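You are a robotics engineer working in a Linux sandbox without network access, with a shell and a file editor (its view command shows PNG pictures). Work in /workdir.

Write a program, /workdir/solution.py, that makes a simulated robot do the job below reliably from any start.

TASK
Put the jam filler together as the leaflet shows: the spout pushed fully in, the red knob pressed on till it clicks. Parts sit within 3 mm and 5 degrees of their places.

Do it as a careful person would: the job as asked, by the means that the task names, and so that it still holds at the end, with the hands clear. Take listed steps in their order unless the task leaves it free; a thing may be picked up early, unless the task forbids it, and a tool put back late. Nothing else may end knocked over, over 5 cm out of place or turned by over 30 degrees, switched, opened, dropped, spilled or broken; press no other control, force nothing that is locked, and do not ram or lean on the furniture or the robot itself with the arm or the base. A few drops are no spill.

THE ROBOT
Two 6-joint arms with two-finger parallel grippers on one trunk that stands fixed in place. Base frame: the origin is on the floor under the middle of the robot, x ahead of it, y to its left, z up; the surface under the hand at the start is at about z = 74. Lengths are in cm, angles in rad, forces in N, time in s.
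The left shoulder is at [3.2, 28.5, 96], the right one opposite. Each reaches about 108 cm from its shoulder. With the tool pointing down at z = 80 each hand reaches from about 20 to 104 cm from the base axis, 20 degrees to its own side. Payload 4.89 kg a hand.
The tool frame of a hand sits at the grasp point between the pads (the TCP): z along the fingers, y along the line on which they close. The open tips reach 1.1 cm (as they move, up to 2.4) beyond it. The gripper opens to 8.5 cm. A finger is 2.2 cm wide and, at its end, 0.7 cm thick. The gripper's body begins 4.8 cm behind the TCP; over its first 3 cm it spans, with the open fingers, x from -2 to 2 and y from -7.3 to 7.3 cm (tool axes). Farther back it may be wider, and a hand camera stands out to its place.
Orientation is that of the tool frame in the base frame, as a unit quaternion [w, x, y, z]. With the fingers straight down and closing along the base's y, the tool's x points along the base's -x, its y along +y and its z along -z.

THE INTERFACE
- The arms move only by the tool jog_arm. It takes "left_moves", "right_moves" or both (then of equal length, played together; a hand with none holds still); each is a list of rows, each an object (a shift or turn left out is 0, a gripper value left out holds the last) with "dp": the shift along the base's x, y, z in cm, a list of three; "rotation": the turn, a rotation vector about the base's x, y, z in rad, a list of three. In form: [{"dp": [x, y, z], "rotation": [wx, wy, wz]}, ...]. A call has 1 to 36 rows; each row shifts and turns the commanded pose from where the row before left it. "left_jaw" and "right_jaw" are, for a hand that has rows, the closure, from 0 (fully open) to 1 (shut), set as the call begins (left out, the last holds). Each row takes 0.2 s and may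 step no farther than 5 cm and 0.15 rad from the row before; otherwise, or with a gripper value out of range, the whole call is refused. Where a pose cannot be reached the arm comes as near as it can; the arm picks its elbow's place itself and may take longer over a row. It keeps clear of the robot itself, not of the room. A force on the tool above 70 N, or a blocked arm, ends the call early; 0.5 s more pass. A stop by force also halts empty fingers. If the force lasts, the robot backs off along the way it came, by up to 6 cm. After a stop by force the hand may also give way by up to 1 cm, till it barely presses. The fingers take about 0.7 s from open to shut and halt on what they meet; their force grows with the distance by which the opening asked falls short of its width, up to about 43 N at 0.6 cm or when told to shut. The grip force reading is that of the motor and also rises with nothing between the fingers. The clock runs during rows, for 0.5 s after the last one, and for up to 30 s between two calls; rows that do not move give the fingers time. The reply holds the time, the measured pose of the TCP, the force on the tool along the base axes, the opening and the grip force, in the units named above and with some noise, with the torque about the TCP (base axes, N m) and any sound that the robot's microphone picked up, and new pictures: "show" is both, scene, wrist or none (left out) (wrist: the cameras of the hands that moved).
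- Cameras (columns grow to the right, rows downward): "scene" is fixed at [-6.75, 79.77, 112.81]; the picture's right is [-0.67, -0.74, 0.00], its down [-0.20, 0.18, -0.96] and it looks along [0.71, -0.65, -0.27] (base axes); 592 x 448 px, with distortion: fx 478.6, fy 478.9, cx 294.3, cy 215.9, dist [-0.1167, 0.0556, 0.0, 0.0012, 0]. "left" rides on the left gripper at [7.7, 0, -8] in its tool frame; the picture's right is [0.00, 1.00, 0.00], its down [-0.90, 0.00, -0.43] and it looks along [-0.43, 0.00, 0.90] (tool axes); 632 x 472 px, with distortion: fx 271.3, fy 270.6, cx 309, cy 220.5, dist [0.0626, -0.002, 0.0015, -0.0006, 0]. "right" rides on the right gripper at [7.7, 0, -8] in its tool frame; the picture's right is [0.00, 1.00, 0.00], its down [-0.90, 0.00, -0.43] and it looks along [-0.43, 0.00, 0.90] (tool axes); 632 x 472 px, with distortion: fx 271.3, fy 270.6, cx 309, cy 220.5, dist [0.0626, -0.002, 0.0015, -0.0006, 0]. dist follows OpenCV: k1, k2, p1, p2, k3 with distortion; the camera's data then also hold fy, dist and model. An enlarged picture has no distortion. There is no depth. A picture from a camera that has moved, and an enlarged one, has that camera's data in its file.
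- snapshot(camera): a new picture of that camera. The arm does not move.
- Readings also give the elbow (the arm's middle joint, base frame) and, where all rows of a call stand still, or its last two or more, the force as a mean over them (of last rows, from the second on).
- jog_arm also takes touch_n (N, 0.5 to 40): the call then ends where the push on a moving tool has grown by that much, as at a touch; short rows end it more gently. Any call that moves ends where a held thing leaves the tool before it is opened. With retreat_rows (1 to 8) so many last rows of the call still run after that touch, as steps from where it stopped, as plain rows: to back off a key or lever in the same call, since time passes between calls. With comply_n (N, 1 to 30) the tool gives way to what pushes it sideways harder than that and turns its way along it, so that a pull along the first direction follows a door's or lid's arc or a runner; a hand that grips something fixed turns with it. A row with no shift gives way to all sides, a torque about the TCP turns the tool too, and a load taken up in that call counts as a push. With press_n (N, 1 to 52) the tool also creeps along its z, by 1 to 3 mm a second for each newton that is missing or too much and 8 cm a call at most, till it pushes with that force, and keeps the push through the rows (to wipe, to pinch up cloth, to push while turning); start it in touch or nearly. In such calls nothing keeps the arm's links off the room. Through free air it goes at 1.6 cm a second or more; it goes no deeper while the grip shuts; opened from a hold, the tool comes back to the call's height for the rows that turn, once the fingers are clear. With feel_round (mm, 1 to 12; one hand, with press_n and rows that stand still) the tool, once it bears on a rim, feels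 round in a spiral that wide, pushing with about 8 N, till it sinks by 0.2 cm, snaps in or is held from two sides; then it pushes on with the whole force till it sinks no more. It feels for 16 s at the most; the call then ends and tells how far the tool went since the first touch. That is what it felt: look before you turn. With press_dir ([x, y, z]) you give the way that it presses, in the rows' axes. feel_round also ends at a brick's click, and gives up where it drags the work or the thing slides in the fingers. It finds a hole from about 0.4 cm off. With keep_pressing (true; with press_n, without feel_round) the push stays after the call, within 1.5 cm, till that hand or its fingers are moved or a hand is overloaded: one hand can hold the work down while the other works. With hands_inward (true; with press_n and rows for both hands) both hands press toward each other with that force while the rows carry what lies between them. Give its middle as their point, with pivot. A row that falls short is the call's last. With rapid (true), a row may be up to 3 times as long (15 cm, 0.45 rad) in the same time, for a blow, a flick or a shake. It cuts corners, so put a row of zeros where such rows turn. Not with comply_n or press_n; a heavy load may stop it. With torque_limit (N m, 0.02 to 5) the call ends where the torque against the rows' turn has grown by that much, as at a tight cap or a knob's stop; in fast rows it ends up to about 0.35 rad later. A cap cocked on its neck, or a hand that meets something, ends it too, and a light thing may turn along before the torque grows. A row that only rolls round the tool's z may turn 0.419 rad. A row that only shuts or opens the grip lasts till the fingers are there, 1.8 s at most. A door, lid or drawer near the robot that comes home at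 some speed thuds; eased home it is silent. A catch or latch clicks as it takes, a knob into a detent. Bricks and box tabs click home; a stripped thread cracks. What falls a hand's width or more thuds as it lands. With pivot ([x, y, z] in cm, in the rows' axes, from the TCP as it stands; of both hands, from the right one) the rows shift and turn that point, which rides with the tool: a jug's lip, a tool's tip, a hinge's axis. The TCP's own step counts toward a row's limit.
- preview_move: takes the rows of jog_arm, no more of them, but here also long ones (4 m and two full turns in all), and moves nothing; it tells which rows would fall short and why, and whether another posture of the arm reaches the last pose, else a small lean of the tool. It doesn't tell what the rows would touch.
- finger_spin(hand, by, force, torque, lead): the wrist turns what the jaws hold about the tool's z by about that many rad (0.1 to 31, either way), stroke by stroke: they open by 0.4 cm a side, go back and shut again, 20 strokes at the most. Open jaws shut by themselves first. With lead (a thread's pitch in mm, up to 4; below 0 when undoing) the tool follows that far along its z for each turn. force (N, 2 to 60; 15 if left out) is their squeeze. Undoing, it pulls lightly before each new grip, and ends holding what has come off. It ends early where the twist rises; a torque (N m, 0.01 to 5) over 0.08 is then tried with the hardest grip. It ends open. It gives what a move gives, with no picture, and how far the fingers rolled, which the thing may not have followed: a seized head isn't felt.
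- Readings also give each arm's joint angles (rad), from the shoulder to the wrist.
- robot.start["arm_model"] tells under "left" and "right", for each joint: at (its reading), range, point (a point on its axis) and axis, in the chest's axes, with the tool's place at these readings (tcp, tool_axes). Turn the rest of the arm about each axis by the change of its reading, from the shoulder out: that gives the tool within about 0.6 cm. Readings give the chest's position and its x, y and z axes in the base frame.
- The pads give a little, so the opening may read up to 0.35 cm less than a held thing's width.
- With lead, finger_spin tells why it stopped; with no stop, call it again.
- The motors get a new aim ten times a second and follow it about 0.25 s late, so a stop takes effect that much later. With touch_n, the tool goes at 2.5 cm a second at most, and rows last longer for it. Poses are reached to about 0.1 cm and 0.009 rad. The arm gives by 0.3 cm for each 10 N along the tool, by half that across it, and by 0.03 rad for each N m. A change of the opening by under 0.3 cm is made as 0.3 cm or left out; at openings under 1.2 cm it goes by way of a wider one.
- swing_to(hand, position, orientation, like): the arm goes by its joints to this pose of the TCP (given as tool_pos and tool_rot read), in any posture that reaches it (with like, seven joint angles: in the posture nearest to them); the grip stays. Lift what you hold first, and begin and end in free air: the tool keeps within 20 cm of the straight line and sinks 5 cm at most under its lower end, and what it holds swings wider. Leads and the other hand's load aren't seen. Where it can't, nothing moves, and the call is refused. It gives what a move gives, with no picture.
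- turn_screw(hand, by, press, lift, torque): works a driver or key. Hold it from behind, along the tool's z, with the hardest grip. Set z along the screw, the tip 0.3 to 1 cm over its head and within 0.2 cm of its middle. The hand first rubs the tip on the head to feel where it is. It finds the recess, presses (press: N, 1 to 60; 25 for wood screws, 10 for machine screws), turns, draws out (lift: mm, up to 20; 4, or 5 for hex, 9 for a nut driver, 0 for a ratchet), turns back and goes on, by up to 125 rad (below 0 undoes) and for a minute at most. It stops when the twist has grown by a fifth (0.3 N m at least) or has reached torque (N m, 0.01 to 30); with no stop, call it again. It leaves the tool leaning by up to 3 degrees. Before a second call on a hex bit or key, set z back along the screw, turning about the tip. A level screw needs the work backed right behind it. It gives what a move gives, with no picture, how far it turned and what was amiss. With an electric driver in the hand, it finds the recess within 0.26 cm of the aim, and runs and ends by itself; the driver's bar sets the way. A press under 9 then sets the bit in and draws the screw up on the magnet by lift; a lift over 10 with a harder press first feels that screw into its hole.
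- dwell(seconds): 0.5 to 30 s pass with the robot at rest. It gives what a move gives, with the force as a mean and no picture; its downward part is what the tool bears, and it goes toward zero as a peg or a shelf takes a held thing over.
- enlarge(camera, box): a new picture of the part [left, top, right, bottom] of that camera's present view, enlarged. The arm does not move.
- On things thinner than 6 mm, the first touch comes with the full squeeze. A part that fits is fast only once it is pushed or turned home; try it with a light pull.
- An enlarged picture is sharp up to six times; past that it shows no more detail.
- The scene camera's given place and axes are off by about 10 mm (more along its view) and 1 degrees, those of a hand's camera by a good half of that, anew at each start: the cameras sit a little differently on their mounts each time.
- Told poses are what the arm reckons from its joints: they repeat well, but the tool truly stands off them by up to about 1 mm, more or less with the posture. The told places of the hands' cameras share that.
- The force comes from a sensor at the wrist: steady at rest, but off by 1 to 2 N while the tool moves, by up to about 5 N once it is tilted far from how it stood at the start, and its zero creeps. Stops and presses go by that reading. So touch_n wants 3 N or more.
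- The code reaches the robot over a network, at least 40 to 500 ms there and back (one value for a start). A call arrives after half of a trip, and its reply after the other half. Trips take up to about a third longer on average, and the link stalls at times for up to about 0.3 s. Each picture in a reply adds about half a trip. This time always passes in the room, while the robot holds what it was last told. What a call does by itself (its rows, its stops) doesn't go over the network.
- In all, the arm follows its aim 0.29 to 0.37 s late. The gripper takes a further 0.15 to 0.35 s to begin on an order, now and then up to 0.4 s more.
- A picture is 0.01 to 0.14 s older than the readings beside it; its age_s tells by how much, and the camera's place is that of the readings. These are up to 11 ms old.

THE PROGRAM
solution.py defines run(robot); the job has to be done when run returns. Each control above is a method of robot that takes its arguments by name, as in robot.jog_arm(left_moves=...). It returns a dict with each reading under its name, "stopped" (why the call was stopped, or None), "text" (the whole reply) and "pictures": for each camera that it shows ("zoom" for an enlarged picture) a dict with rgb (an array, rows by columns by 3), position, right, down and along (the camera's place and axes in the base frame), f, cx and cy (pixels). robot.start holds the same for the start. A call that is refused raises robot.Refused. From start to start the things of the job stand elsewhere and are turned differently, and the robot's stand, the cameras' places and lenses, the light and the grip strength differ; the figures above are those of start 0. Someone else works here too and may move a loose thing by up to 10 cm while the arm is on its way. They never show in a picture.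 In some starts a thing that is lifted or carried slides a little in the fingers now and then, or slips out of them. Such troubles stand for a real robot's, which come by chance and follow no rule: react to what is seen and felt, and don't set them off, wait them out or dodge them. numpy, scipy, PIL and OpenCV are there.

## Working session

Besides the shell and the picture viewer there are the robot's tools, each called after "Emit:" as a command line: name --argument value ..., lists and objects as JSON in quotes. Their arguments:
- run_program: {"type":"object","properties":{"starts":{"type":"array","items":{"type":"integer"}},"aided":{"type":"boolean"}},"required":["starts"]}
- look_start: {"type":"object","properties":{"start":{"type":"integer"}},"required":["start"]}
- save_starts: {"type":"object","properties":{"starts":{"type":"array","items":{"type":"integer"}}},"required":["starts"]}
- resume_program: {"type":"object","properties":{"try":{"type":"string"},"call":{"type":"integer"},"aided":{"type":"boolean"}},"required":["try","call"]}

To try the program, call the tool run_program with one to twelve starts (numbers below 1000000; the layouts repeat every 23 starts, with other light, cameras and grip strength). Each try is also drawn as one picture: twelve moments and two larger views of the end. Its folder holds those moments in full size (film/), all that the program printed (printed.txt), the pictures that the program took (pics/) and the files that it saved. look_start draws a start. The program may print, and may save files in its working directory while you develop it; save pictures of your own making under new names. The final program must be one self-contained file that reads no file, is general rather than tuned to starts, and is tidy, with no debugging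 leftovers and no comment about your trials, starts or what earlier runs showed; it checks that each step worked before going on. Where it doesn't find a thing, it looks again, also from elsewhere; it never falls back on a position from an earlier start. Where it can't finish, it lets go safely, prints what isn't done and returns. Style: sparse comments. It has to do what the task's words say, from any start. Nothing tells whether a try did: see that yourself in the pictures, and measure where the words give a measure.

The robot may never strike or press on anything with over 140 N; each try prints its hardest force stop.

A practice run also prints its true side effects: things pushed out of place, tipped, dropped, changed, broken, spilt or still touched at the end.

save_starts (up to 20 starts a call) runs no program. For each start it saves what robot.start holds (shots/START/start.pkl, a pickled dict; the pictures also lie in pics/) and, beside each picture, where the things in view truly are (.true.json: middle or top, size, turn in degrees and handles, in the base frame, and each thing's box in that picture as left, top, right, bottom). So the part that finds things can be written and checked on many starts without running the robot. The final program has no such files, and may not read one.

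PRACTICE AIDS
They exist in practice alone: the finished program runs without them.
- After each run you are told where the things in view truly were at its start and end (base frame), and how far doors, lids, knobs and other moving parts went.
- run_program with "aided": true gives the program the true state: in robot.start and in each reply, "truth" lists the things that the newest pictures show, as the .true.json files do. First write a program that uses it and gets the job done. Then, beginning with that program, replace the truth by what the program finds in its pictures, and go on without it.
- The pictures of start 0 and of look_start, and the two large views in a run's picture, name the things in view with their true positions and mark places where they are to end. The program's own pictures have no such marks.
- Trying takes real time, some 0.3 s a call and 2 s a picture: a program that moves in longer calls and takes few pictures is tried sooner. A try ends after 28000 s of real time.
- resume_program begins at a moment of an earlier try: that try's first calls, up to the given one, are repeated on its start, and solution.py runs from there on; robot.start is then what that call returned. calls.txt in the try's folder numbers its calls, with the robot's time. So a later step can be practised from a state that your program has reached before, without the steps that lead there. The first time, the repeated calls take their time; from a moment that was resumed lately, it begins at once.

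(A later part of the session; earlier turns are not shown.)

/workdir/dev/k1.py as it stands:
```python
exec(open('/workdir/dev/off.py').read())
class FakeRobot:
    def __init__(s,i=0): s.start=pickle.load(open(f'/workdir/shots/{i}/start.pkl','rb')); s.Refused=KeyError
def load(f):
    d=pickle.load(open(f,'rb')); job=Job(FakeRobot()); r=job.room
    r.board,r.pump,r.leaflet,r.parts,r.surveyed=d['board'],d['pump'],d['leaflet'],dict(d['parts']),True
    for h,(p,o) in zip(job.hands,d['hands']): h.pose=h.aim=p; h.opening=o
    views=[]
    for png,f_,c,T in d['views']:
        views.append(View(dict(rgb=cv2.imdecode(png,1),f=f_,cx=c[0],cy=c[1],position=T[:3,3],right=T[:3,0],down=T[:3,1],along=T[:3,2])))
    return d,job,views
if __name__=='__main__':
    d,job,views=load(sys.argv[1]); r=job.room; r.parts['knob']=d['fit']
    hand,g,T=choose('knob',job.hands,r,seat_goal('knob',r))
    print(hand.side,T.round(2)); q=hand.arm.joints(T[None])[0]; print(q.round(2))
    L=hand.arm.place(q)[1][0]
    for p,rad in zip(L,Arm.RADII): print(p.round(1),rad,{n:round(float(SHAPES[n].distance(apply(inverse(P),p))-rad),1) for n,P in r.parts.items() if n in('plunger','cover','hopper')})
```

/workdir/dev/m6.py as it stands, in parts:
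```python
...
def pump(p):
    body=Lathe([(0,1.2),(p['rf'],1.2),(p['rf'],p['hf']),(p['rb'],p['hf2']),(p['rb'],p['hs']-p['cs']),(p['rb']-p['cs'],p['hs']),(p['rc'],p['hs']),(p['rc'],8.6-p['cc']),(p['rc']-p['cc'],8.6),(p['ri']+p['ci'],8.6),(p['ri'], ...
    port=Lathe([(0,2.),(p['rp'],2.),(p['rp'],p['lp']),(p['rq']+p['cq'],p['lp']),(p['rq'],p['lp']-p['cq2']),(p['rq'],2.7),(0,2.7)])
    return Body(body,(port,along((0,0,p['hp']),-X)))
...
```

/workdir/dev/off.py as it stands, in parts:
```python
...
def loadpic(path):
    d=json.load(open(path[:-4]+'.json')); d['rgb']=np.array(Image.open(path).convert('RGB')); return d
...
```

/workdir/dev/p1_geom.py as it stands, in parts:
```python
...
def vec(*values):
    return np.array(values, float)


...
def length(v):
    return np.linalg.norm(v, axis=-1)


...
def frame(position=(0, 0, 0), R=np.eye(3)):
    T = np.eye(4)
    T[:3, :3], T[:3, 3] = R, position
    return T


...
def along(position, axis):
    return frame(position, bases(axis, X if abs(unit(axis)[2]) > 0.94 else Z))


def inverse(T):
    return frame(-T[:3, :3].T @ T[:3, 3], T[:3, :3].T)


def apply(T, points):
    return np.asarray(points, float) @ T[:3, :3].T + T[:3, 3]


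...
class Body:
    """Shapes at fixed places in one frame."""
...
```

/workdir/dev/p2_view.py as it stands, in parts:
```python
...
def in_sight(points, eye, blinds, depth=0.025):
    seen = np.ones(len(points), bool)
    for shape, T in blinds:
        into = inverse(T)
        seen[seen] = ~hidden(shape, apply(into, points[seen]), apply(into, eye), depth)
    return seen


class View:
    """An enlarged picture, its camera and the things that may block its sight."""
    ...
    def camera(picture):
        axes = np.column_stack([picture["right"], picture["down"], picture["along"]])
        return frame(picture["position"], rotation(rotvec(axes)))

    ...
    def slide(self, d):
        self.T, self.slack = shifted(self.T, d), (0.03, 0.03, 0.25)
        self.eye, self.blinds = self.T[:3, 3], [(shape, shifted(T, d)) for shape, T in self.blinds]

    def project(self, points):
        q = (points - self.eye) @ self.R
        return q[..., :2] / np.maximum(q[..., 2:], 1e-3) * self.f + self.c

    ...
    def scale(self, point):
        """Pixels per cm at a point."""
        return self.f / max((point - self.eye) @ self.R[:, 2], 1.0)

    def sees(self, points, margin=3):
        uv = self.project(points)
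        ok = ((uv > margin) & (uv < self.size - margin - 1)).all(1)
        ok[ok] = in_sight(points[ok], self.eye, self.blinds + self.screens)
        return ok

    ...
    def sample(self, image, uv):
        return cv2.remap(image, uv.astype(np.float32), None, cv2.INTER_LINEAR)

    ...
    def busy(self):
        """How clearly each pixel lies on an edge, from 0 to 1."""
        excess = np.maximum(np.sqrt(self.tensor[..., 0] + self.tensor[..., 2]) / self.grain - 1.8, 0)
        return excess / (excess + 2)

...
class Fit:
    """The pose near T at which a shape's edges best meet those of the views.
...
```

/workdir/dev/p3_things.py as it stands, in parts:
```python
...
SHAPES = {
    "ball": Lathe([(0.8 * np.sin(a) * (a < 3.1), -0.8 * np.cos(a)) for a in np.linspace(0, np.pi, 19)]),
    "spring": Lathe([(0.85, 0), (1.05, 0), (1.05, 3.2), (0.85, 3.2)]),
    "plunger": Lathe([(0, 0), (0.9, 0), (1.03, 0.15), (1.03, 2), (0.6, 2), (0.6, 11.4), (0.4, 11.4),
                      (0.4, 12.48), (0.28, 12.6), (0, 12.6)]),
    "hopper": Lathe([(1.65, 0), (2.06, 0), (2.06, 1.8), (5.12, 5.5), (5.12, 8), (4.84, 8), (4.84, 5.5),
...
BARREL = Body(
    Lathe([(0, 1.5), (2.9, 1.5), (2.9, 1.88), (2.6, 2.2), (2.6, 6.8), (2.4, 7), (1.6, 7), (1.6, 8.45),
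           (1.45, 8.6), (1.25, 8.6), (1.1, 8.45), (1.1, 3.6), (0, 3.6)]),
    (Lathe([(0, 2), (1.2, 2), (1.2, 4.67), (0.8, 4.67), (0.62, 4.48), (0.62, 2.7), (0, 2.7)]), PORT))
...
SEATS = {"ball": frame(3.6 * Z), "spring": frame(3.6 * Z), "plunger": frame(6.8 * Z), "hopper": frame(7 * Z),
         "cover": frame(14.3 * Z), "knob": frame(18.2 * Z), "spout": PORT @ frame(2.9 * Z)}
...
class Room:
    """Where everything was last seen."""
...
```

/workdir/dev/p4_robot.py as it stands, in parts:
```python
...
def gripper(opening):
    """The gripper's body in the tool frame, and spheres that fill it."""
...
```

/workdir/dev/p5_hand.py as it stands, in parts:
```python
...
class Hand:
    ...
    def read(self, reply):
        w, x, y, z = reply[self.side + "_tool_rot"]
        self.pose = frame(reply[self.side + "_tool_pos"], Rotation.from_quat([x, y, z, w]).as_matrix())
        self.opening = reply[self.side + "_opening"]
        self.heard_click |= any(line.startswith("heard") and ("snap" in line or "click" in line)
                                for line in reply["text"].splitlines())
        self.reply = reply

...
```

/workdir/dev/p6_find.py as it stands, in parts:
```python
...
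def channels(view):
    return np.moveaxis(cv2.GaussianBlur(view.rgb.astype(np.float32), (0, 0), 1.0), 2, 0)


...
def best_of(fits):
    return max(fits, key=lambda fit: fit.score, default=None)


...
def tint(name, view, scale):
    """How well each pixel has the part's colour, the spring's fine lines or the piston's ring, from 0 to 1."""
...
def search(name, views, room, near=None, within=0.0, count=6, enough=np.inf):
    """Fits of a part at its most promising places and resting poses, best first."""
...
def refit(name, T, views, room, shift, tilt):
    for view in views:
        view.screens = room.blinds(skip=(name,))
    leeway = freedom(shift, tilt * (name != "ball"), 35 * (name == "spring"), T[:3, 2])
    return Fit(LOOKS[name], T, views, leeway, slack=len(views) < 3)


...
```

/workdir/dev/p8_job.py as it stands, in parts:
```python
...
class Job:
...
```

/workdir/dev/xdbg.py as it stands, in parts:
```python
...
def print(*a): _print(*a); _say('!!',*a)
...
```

```bash
cd /workdir; cat runs/045_start245/pics/190_zoom.json | cut -c1-600; echo; cat > /tmp/c1.py <<'E'
exec(open('/workdir/dev/k1.py').read().split("if __name__")[0])
import re
job=Job(FakeRobot()); lens=job.right.camera.lens
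AX={}
for i in range(23):
    t=json.load(open(f'/workdir/shots/{i}/pics/000_scene.true.json')); t=t if isinstance(t,list) else t.get('things',t)
    for c in ('scene','left','right'):
        t=json.load(open(f'/workdir/shots/{i}/pics/000_{c}.true.json')); t=t if isinstance(t,list) else t.get('things',t)
        for x in t:
            if x['name']=='plunger': AX[i]=vec(x['centre'][0]-3,x['centre'][1]-12,75.2)
out=[]
for d in sorted(glob.glob('/workdir/runs/036*')+glob.glob('/workdir/runs/04[345]*')):
    s=int(d.split('start')[1]); P=AX[s%23]
    for f in sorted(glob.glob(d+'/pics/*_zoom.png')):
        j=json.load(open(f[:-4]+'.json')); eye=vec(*j['position'])
        if int(os.path.basename(f)[:3])<125: continue
        for lab,c in (('hopper',11.0),('cover',15.7)):
            if abs(length(P+c*Z-eye)-24)<.9:
                R=np.column_stack([j['right'],j['down'],j['along']]); q=(P+(c-2)*Z-eye)@R; uv=q[:2]/q[2]*j['f']+(j['cx'],j['cy'])
                if abs(uv[0]-316)<40 and abs(uv[1]-236)<70 and abs(j['f']*8*length(q)/q[2]**2/472-1)<.1: out.append((s,lab,f))
pickle.dump((out,AX),open('/tmp/c1.pkl','wb'))
print(len(out),[(s,l[0],os.path.basename(f)[:3]) for s,l,f in out])
E
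python3 -W ignore /tmp/c1.py
```

```text
{"position": [71.48, -25.88, 110.31], "right": [0.5348, 0.5921, 0.6028], "down": [0.489, -0.7987, 0.3507], "along": [0.6892, 0.1072, -0.7166], "f": 625.5, "cx": 369.5, "cy": 495.4, "age_s": 0.019}

0 []
```

```bash
cd /workdir; python3 - <<'E'
s=open('/tmp/c1.py').read()
s=s.replace("if abs(uv[0]-316)<40 and abs(uv[1]-236)<70 and abs(j['f']*8*length(q)/q[2]**2/472-1)<.1:","W,H=Image.open(f).size\n                if abs(uv[0]-W/2)<.07*W and abs(uv[1]-H/2)<.15*H and abs(j['f']*16*length(q)/q[2]**2/H-1)<.1:")
open('/tmp/c1.py','w').write(s)
E
python3 -W ignore /tmp/c1.py; python3 -c "
from PIL import Image; print(Image.open('/workdir/runs/045_start245/pics/190_zoom.png').size)"
```

```text
55 [(207, 'h', '169'), (207, 'c', '200'), (208, 'h', '169'), (208, 'c', '197'), (209, 'h', '172'), (209, 'c', '200'), (210, 'h', '178'), (210, 'c', '210'), (211, 'h', '171'), (211, 'c', '201'), (212, 'h', '168'), (212, 'c', '196'), (226, 'h', '167'), (226, 'c', '195'), (227, 'h', '171'), (228, 'h', '140'), (228, 'c', '203'), (229, 'h', '168'), (229, 'c', '198'), (230, 'c', '136'), (230, 'h', '165'), (230, 'c', '205'), (231, 'h', '168'), (231, 'c', '197'), (232, 'h', '173'), (232, 'c', '201'), (233, 'h', '167'), (233, 'c', '195'), (234, 'c', '198'), (235, 'h', '169'), (235, 'c', '196'), (236, 'h', '175'), (236, 'c', '203'), (237, 'h', '206'), (237, 'c', '236'), (238, 'h', '138'), (239, 'h', '164'), (240, 'h', '167'), (240, 'c', '196'), (241, 'c', '199'), (242, 'h', '175'), (242, 'h', '206'), (242, 'c', '237'), (243, 'h', '169'), (243, 'c', '196'), (244, 'h', '169'), (244, 'c', '197'), (245, 'h', '174'), (245, 'c', '190'), (245, 'c', '221'), (246, 'h', '179'), (246, 'c', '210'), (247, 'h', '170'), (247, 'h', '197'), (247, 'c', '224')]
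(632, 472)
```

```bash
cd /workdir; cat > /tmp/c2.py <<'E'
exec(open('/workdir/dev/k1.py').read().split("if __name__")[0])
out,AX=pickle.load(open('/tmp/c1.pkl','rb'))
job=Job(FakeRobot()); lens=job.right.camera.lens
ims=[]
for s,lab,f in sorted(out,key=lambda x:x[1]):
    if int(os.path.basename(f)[:3])<160: continue
    p=loadpic(f); tool=View.camera(p)@inverse(lens)
    v=View(p,blinds=[(gripper(o)[0],tool) for o in (1.6,3.8,5.3)])
    r=Room(); r.board=r.pump=frame(AX[s%23]); r.parts={n:r.pump@SEATS[n] for n in ('plunger','hopper')}
    body=Body(*BARREL.shapes,(SHAPES['hopper'],SEATS['hopper']))
    across=np.vstack([along(v.eye,apply(r.pump,8*Z)-v.eye)[:3,:2],np.zeros((3,2))])
    fit=Fit(body,r.pump,[v],.6*across,points=450); v.slide((r.pump-fit.T)[:3,3])
    fit=best_of(refit('cover',r.pump@SEATS['cover'],[v],r,*l) for l in ((.12,1.5),(.3,3),(.8,6)))
    a=np.radians(np.arange(0,360,3)); pts=np.vstack([np.column_stack([k*np.cos(a),k*np.sin(a),1+0*a]) for k in np.arange(1.6,5.0,.1)])
    P=apply(fit.T,pts); ok=v.sees(P); ok[ok]=in_sight(P[ok],v.eye,[(SHAPES['cover'],fit.T)])
    uv=v.project(P[ok])[None]; b=v.sample(v.busy.astype(np.float32),uv)[0]; g=v.sample(channels(v)[1],uv)[0]
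    rel=v.sample(np.sqrt(v.tensor[...,0]+v.tensor[...,2]),uv)[0]/np.median(g)*v.scale(P[0])
    print(s,lab,os.path.basename(f)[:3],'score %.2f'%fit.score,'busy %.3f'%b.mean(),'>.5 %.3f'%(b>.5).mean(),'g',np.percentile(g,[10,50,90]).round(),'rel %.2f'%rel.mean(),'>1 %.3f'%(rel>1).mean(),'white %.2f'%v.sample(tint('cover',v,20).astype(np.float32),uv).mean())
E
python3 -W ignore /tmp/c2.py
```

```text
207 cover 200 score 0.84 busy 0.059 >.5 0.039 g [205. 251. 255.] rel 0.17 >1 0.011 white 1.00
208 cover 197 score 0.78 busy 0.065 >.5 0.056 g [218. 238. 247.] rel 0.19 >1 0.021 white 1.00
209 cover 200 score 0.77 busy 0.038 >.5 0.019 g [196. 223. 230.] rel 0.26 >1 0.012 white 1.00
210 cover 210 score 0.75 busy 0.054 >.5 0.040 g [161. 191. 205.] rel 0.23 >1 0.019 white 0.99
211 cover 201 score 0.79 busy 0.045 >.5 0.032 g [162. 194. 204.] rel 0.23 >1 0.017 white 1.00
212 cover 196 score 0.81 busy 0.073 >.5 0.064 g [173. 222. 236.] rel 0.23 >1 0.033 white 1.00
226 cover 195 score 0.72 busy 0.058 >.5 0.052 g [179. 229. 242.] rel 0.25 >1 0.031 white 1.00
228 cover 203 score 0.74 busy 0.062 >.5 0.039 g [215. 236. 244.] rel 0.22 >1 0.016 white 1.00
229 cover 198 score 0.71 busy 0.040 >.5 0.024 g [236. 254. 255.] rel 0.19 >1 0.013 white 0.99
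230 cover 205 score 0.71 busy 0.062 >.5 0.059 g [176. 197. 206.] rel 0.23 >1 0.032 white 0.99
231 cover 197 score 0.77 busy 0.062 >.5 0.059 g [226. 246. 255.] rel 0.17 >1 0.022 white 1.00
232 cover 201 score 0.71 busy 0.057 >.5 0.043 g [197. 218. 225.] rel 0.18 >1 0.011 white 1.00
233 cover 195 score 0.76 busy 0.054 >.5 0.033 g [185. 209. 218.] rel 0.23 >1 0.015 white 1.00
234 cover 198 score 0.80 busy 0.039 >.5 0.016 g [224. 247. 254.] rel 0.22 >1 0.010 white 1.00
235 cover 196 score 0.78 busy 0.064 >.5 0.048 g [206. 239. 253.] rel 0.23 >1 0.023 white 1.00
236 cover 203 score 0.72 busy 0.066 >.5 0.052 g [189. 214. 220.] rel 0.26 >1 0.028 white 0.96
237 cover 236 score 0.74 busy 0.034 >.5 0.019 g [159. 174. 181.] rel 0.32 >1 0.018 white 1.00
240 cover 196 score 0.81 busy 0.070 >.5 0.053 g [205. 245. 253.] rel 0.18 >1 0.013 white 1.00
241 cover 199 score 0.68 busy 0.045 >.5 0.037 g [187. 213. 223.] rel 0.29 >1 0.027 white 0.99
242 cover 237 score 0.76 busy 0.048 >.5 0.035 g [175. 192. 200.] rel 0.25 >1 0.019 white 1.00
243 cover 196 score 0.78 busy 0.050 >.5 0.039 g [218. 236. 242.] rel 0.16 >1 0.008 white 1.00
244 cover 197 score 0.78 busy 0.060 >.5 0.054 g [212. 231. 239.] rel 0.18 >1 0.021 white 1.00
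245 cover 190 score 0.45 busy 0.111 >.5 0.102 g [ 77. 118. 156.] rel 1.17 >1 0.144 white 0.85
245 cover 221 score 0.50 busy 0.138 >.5 0.122 g [ 66. 103. 165.] rel 1.84 >1 0.212 white 0.75
246 cover 210 score 0.76 busy 0.038 >.5 0.018 g [200. 248. 254.] rel 0.25 >1 0.009 white 1.00
247 cover 224 score 0.73 busy 0.057 >.5 0.048 g [229. 255. 255.] rel 0.13 >1 0.015 white 1.00
207 hopper 169 score 0.14 busy 0.162 >.5 0.155 g [ 78. 124. 168.] rel 1.61 >1 0.205 white 0.85
208 hopper 169 score 0.52 busy 0.117 >.5 0.106 g [ 69. 111. 140.] rel 1.20 >1 0.133 white 0.78
209 hopper 172 score 0.31 busy 0.103 >.5 0.096 g [ 63. 111. 145.] rel 1.23 >1 0.158 white 0.76
210 hopper 178 score 0.50 busy 0.156 >.5 0.155 g [ 62. 104. 140.] rel 1.21 >1 0.177 white 0.74
211 hopper 171 score 0.53 busy 0.136 >.5 0.122 g [ 70. 118. 152.] rel 1.61 >1 0.161 white 0.79
212 hopper 168 score 0.52 busy 0.136 >.5 0.125 g [ 69. 108. 147.] rel 1.23 >1 0.149 white 0.82
226 hopper 167 score 0.49 busy 0.124 >.5 0.120 g [ 67. 103. 130.] rel 1.39 >1 0.165 white 0.79
227 hopper 171 score 0.52 busy 0.098 >.5 0.092 g [ 67. 110. 150.] rel 1.22 >1 0.176 white 0.80
229 hopper 168 score 0.34 busy 0.111 >.5 0.100 g [ 74. 124. 162.] rel 1.03 >1 0.137 white 0.86
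230 hopper 165 score 0.54 busy 0.113 >.5 0.102 g [ 77. 114. 135.] rel 0.82 >1 0.113 white 0.86
231 hopper 168 score 0.69 busy 0.136 >.5 0.112 g [ 80. 131. 171.] rel 0.89 >1 0.119 white 0.92
232 hopper 173 score 0.47 busy 0.183 >.5 0.165 g [ 65. 110. 145.] rel 1.65 >1 0.202 white 0.80
233 hopper 167 score 0.53 busy 0.142 >.5 0.131 g [ 64. 108. 143.] rel 1.55 >1 0.175 white 0.76
235 hopper 169 score 0.55 busy 0.123 >.5 0.118 g [ 71. 123. 146.] rel 1.11 >1 0.158 white 0.85
236 hopper 175 score 0.49 busy 0.120 >.5 0.105 g [ 77. 126. 166.] rel 0.96 >1 0.123 white 0.87
237 hopper 206 score 0.45 busy 0.095 >.5 0.084 g [ 70. 109. 140.] rel 1.23 >1 0.151 white 0.73
239 hopper 164 score 0.44 busy 0.097 >.5 0.089 g [ 69. 114. 149.] rel 1.28 >1 0.158 white 0.81
240 hopper 167 score 0.14 busy 0.171 >.5 0.167 g [ 75. 122. 152.] rel 1.55 >1 0.226 white 0.80
242 hopper 175 score 0.07 busy 0.176 >.5 0.148 g [ 58.  72. 195.] rel 2.83 >1 0.482 white 0.16
242 hopper 206 score 0.53 busy 0.096 >.5 0.081 g [ 62. 106. 141.] rel 1.21 >1 0.158 white 0.74
243 hopper 169 score 0.33 busy 0.169 >.5 0.161 g [ 80. 134. 169.] rel 1.46 >1 0.180 white 0.89
244 hopper 169 score 0.43 busy 0.136 >.5 0.107 g [ 82. 130. 176.] rel 0.92 >1 0.114 white 0.92
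245 hopper 174 score 0.45 busy 0.101 >.5 0.088 g [ 66. 107. 145.] rel 1.46 >1 0.182 white 0.75
246 hopper 179 score 0.39 busy 0.151 >.5 0.149 g [ 87. 122. 149.] rel 1.17 >1 0.168 white 0.91
247 hopper 170 score 0.08 busy 0.291 >.5 0.275 g [ 66.  84. 178.] rel 2.87 >1 0.458 white 0.18
247 hopper 197 score 0.48 busy 0.131 >.5 0.121 g [ 66. 108. 138.] rel 1.25 >1 0.141 white 0.77
```

```bash
cd /workdir; python3 - <<'E'
import glob,re,collections,numpy as np
D=collections.defaultdict(list)
for f in sorted(glob.glob('runs/02[6-9]*/dbg.txt')+glob.glob('runs/0[34]*/dbg.txt')):
    for l in open(f):
        m=re.search(r'(seated|inspect) (\w+) (True|False) (\[.*?\]) .*err(\[.*?\])',l)
        if m and m.group(4)!='[]':
            sc=eval(m.group(4)); e=np.linalg.norm(eval(m.group(5)))
            D[m.group(1),m.group(2),'real' if e<1.2 else 'none'].append((round(np.mean(sc),2),min(sc),max(sc),len(sc),m.group(3)[0],f[5:17]))
for k in sorted(D):
    v=sorted(D[k]); print(k,len(v),(v[:3] if k[2]=='real' else v[-3:]), 'single',sum(x[3]<2 for x in v))
E
```

```text
('inspect', 'ball', 'none') 1 [(np.float64(0.15), 0.15, 0.15, 1, 'F', '041_start213')] single 1
('inspect', 'ball', 'real') 83 [(np.float64(0.68), 0.65, 0.7, 2, 'T', '027_start174'), (np.float64(0.7), 0.68, 0.72, 2, 'T', '026_start160'), (np.float64(0.72), 0.67, 0.77, 2, 'T', '027_start180')] single 0
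('inspect', 'cover', 'none') 2 [(np.float64(0.05), 0.04, 0.06, 2, 'F', '041_start214'), (np.float64(0.11), 0.04, 0.18, 2, 'F', '041_start213')] single 0
('inspect', 'cover', 'real') 72 [(np.float64(0.65), 0.64, 0.66, 2, 'T', '026_start177'), (np.float64(0.68), 0.6, 0.75, 2, 'T', '026_start166'), (np.float64(0.7), 0.59, 0.8, 2, 'T', '027_start174')] single 0
('inspect', 'hopper', 'none') 8 [(np.float64(0.12), 0.04, 0.19, 2, 'F', '042_start223'), (np.float64(0.2), 0.17, 0.22, 2, 'F', '042_start221'), (np.float64(0.24), 0.21, 0.26, 2, 'F', '042_start222')] single 0
('inspect', 'hopper', 'real') 77 [(np.float64(0.56), 0.56, 0.57, 2, 'T', '027_start168'), (np.float64(0.58), 0.51, 0.66, 2, 'T', '042_start220'), (np.float64(0.58), 0.56, 0.6, 2, 'T', '035_start204')] single 0
('inspect', 'knob', 'none') 19 [(np.float64(0.2), 0.15, 0.24, 2, 'F', '041_start216'), (np.float64(0.33), 0.09, 0.57, 2, 'F', '041_start216'), (np.float64(0.38), 0.0, 0.76, 2, 'F', '034_start192')] single 0
('inspect', 'knob', 'real') 83 [(np.float64(0.4), 0.05, 0.75, 2, 'F', '027_start174'), (np.float64(0.4), 0.07, 0.74, 2, 'F', '027_start174'), (np.float64(0.42), 0.09, 0.75, 2, 'F', '027_start174')] single 0
('inspect', 'plunger', 'none') 14 [(np.float64(0.31), 0.29, 0.33, 2, 'F', '035_start206'), (np.float64(0.32), 0.3, 0.33, 2, 'F', '035_start204'), (np.float64(0.46), 0.43, 0.49, 2, 'T', '035_start206')] single 0
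('inspect', 'plunger', 'real') 89 [(np.float64(0.48), 0.38, 0.58, 2, 'T', '028_start169'), (np.float64(0.5), 0.41, 0.58, 2, 'T', '028_start169'), (np.float64(0.55), 0.49, 0.61, 2, 'T', '028_start169')] single 0
('inspect', 'spout', 'none') 2 [(np.float64(0.16), 0.14, 0.18, 2, 'F', '035_start201'), (np.float64(0.18), 0.15, 0.2, 2, 'F', '035_start201')] single 0
('inspect', 'spout', 'real') 71 [(np.float64(0.46), 0.43, 0.5, 2, 'T', '042_start222'), (np.float64(0.46), 0.44, 0.49, 2, 'T', '026_start160'), (np.float64(0.46), 0.44, 0.49, 2, 'T', '042_start220')] single 0
('inspect', 'spring', 'none') 8 [(np.float64(0.05), 0.04, 0.06, 2, 'F', '026_start153'), (np.float64(0.08), 0.04, 0.11, 2, 'F', '041_start213'), (np.float64(0.12), 0.09, 0.14, 2, 'F', '041_start216')] single 0
('inspect', 'spring', 'real') 86 [(np.float64(0.22), 0.13, 0.32, 2, 'T', '027_start179'), (np.float64(0.22), 0.14, 0.31, 2, 'T', '026_start153'), (np.float64(0.22), 0.22, 0.23, 2, 'T', '026_start153')] single 0
('seated', 'cover', 'none') 17 [(np.float64(0.4), 0.26, 0.54, 2, 'F', '035_start202'), (np.float64(0.4), 0.31, 0.5, 2, 'F', '028_start169'), (np.float64(0.42), 0.25, 0.58, 2, 'F', '041_start214')] single 0
('seated', 'cover', 'real') 61 [(np.float64(0.7), 0.55, 0.85, 2, 'T', '026_start162'), (np.float64(0.7), 0.63, 0.77, 2, 'T', '026_start177'), (np.float64(0.72), 0.69, 0.74, 2, 'T', '035_start206')] single 0
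('seated', 'hopper', 'none') 12 [(np.float64(0.08), 0.07, 0.08, 2, 'F', '042_start224'), (np.float64(0.08), 0.07, 0.09, 2, 'F', '026_start173'), (np.float64(0.08), 0.07, 0.09, 2, 'F', '042_start221')] single 0
('seated', 'hopper', 'real') 62 [(np.float64(0.61), 0.52, 0.7, 2, 'T', '027_start174'), (np.float64(0.61), 0.59, 0.63, 2, 'T', '026_start166'), (np.float64(0.62), 0.58, 0.66, 2, 'T', '026_start160')] single 0
('seated', 'knob', 'none') 8 [(np.float64(0.14), 0.1, 0.17, 2, 'F', '041_start215'), (np.float64(0.14), 0.12, 0.16, 2, 'F', '033_start190'), (np.float64(0.15), 0.11, 0.19, 2, 'F', '041_start216')] single 0
('seated', 'knob', 'real') 118 [(np.float64(0.72), 0.7, 0.75, 2, 'T', '027_start182'), (np.float64(0.74), 0.71, 0.78, 2, 'T', '026_start162'), (np.float64(0.74), 0.73, 0.75, 2, 'T', '027_start182')] single 0
('seated', 'plunger', 'none') 23 [(np.float64(0.1), 0.05, 0.15, 2, 'F', '035_start201'), (np.float64(0.11), 0.05, 0.17, 2, 'F', '042_start220'), (np.float64(0.11), 0.07, 0.14, 2, 'F', '042_start223')] single 0
('seated', 'plunger', 'real') 66 [(np.float64(0.54), 0.45, 0.62, 2, 'T', '041_start213'), (np.float64(0.55), 0.51, 0.6, 2, 'T', '027_start179'), (np.float64(0.57), 0.48, 0.66, 2, 'T', '033_start189')] single 0
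('seated', 'spout', 'none') 12 [(np.float64(0.16), 0.12, 0.21, 2, 'F', '035_start202'), (np.float64(0.18), 0.13, 0.24, 2, 'F', '035_start201'), (np.float64(0.2), 0.12, 0.27, 2, 'F', '042_start222')] single 0
('seated', 'spout', 'real') 56 [(np.float64(0.43), 0.34, 0.52, 2, 'T', '026_start153'), (np.float64(0.43), 0.35, 0.51, 2, 'T', '035_start205'), (np.float64(0.44), 0.4, 0.49, 2, 'T', '034_start188')] single 0
```

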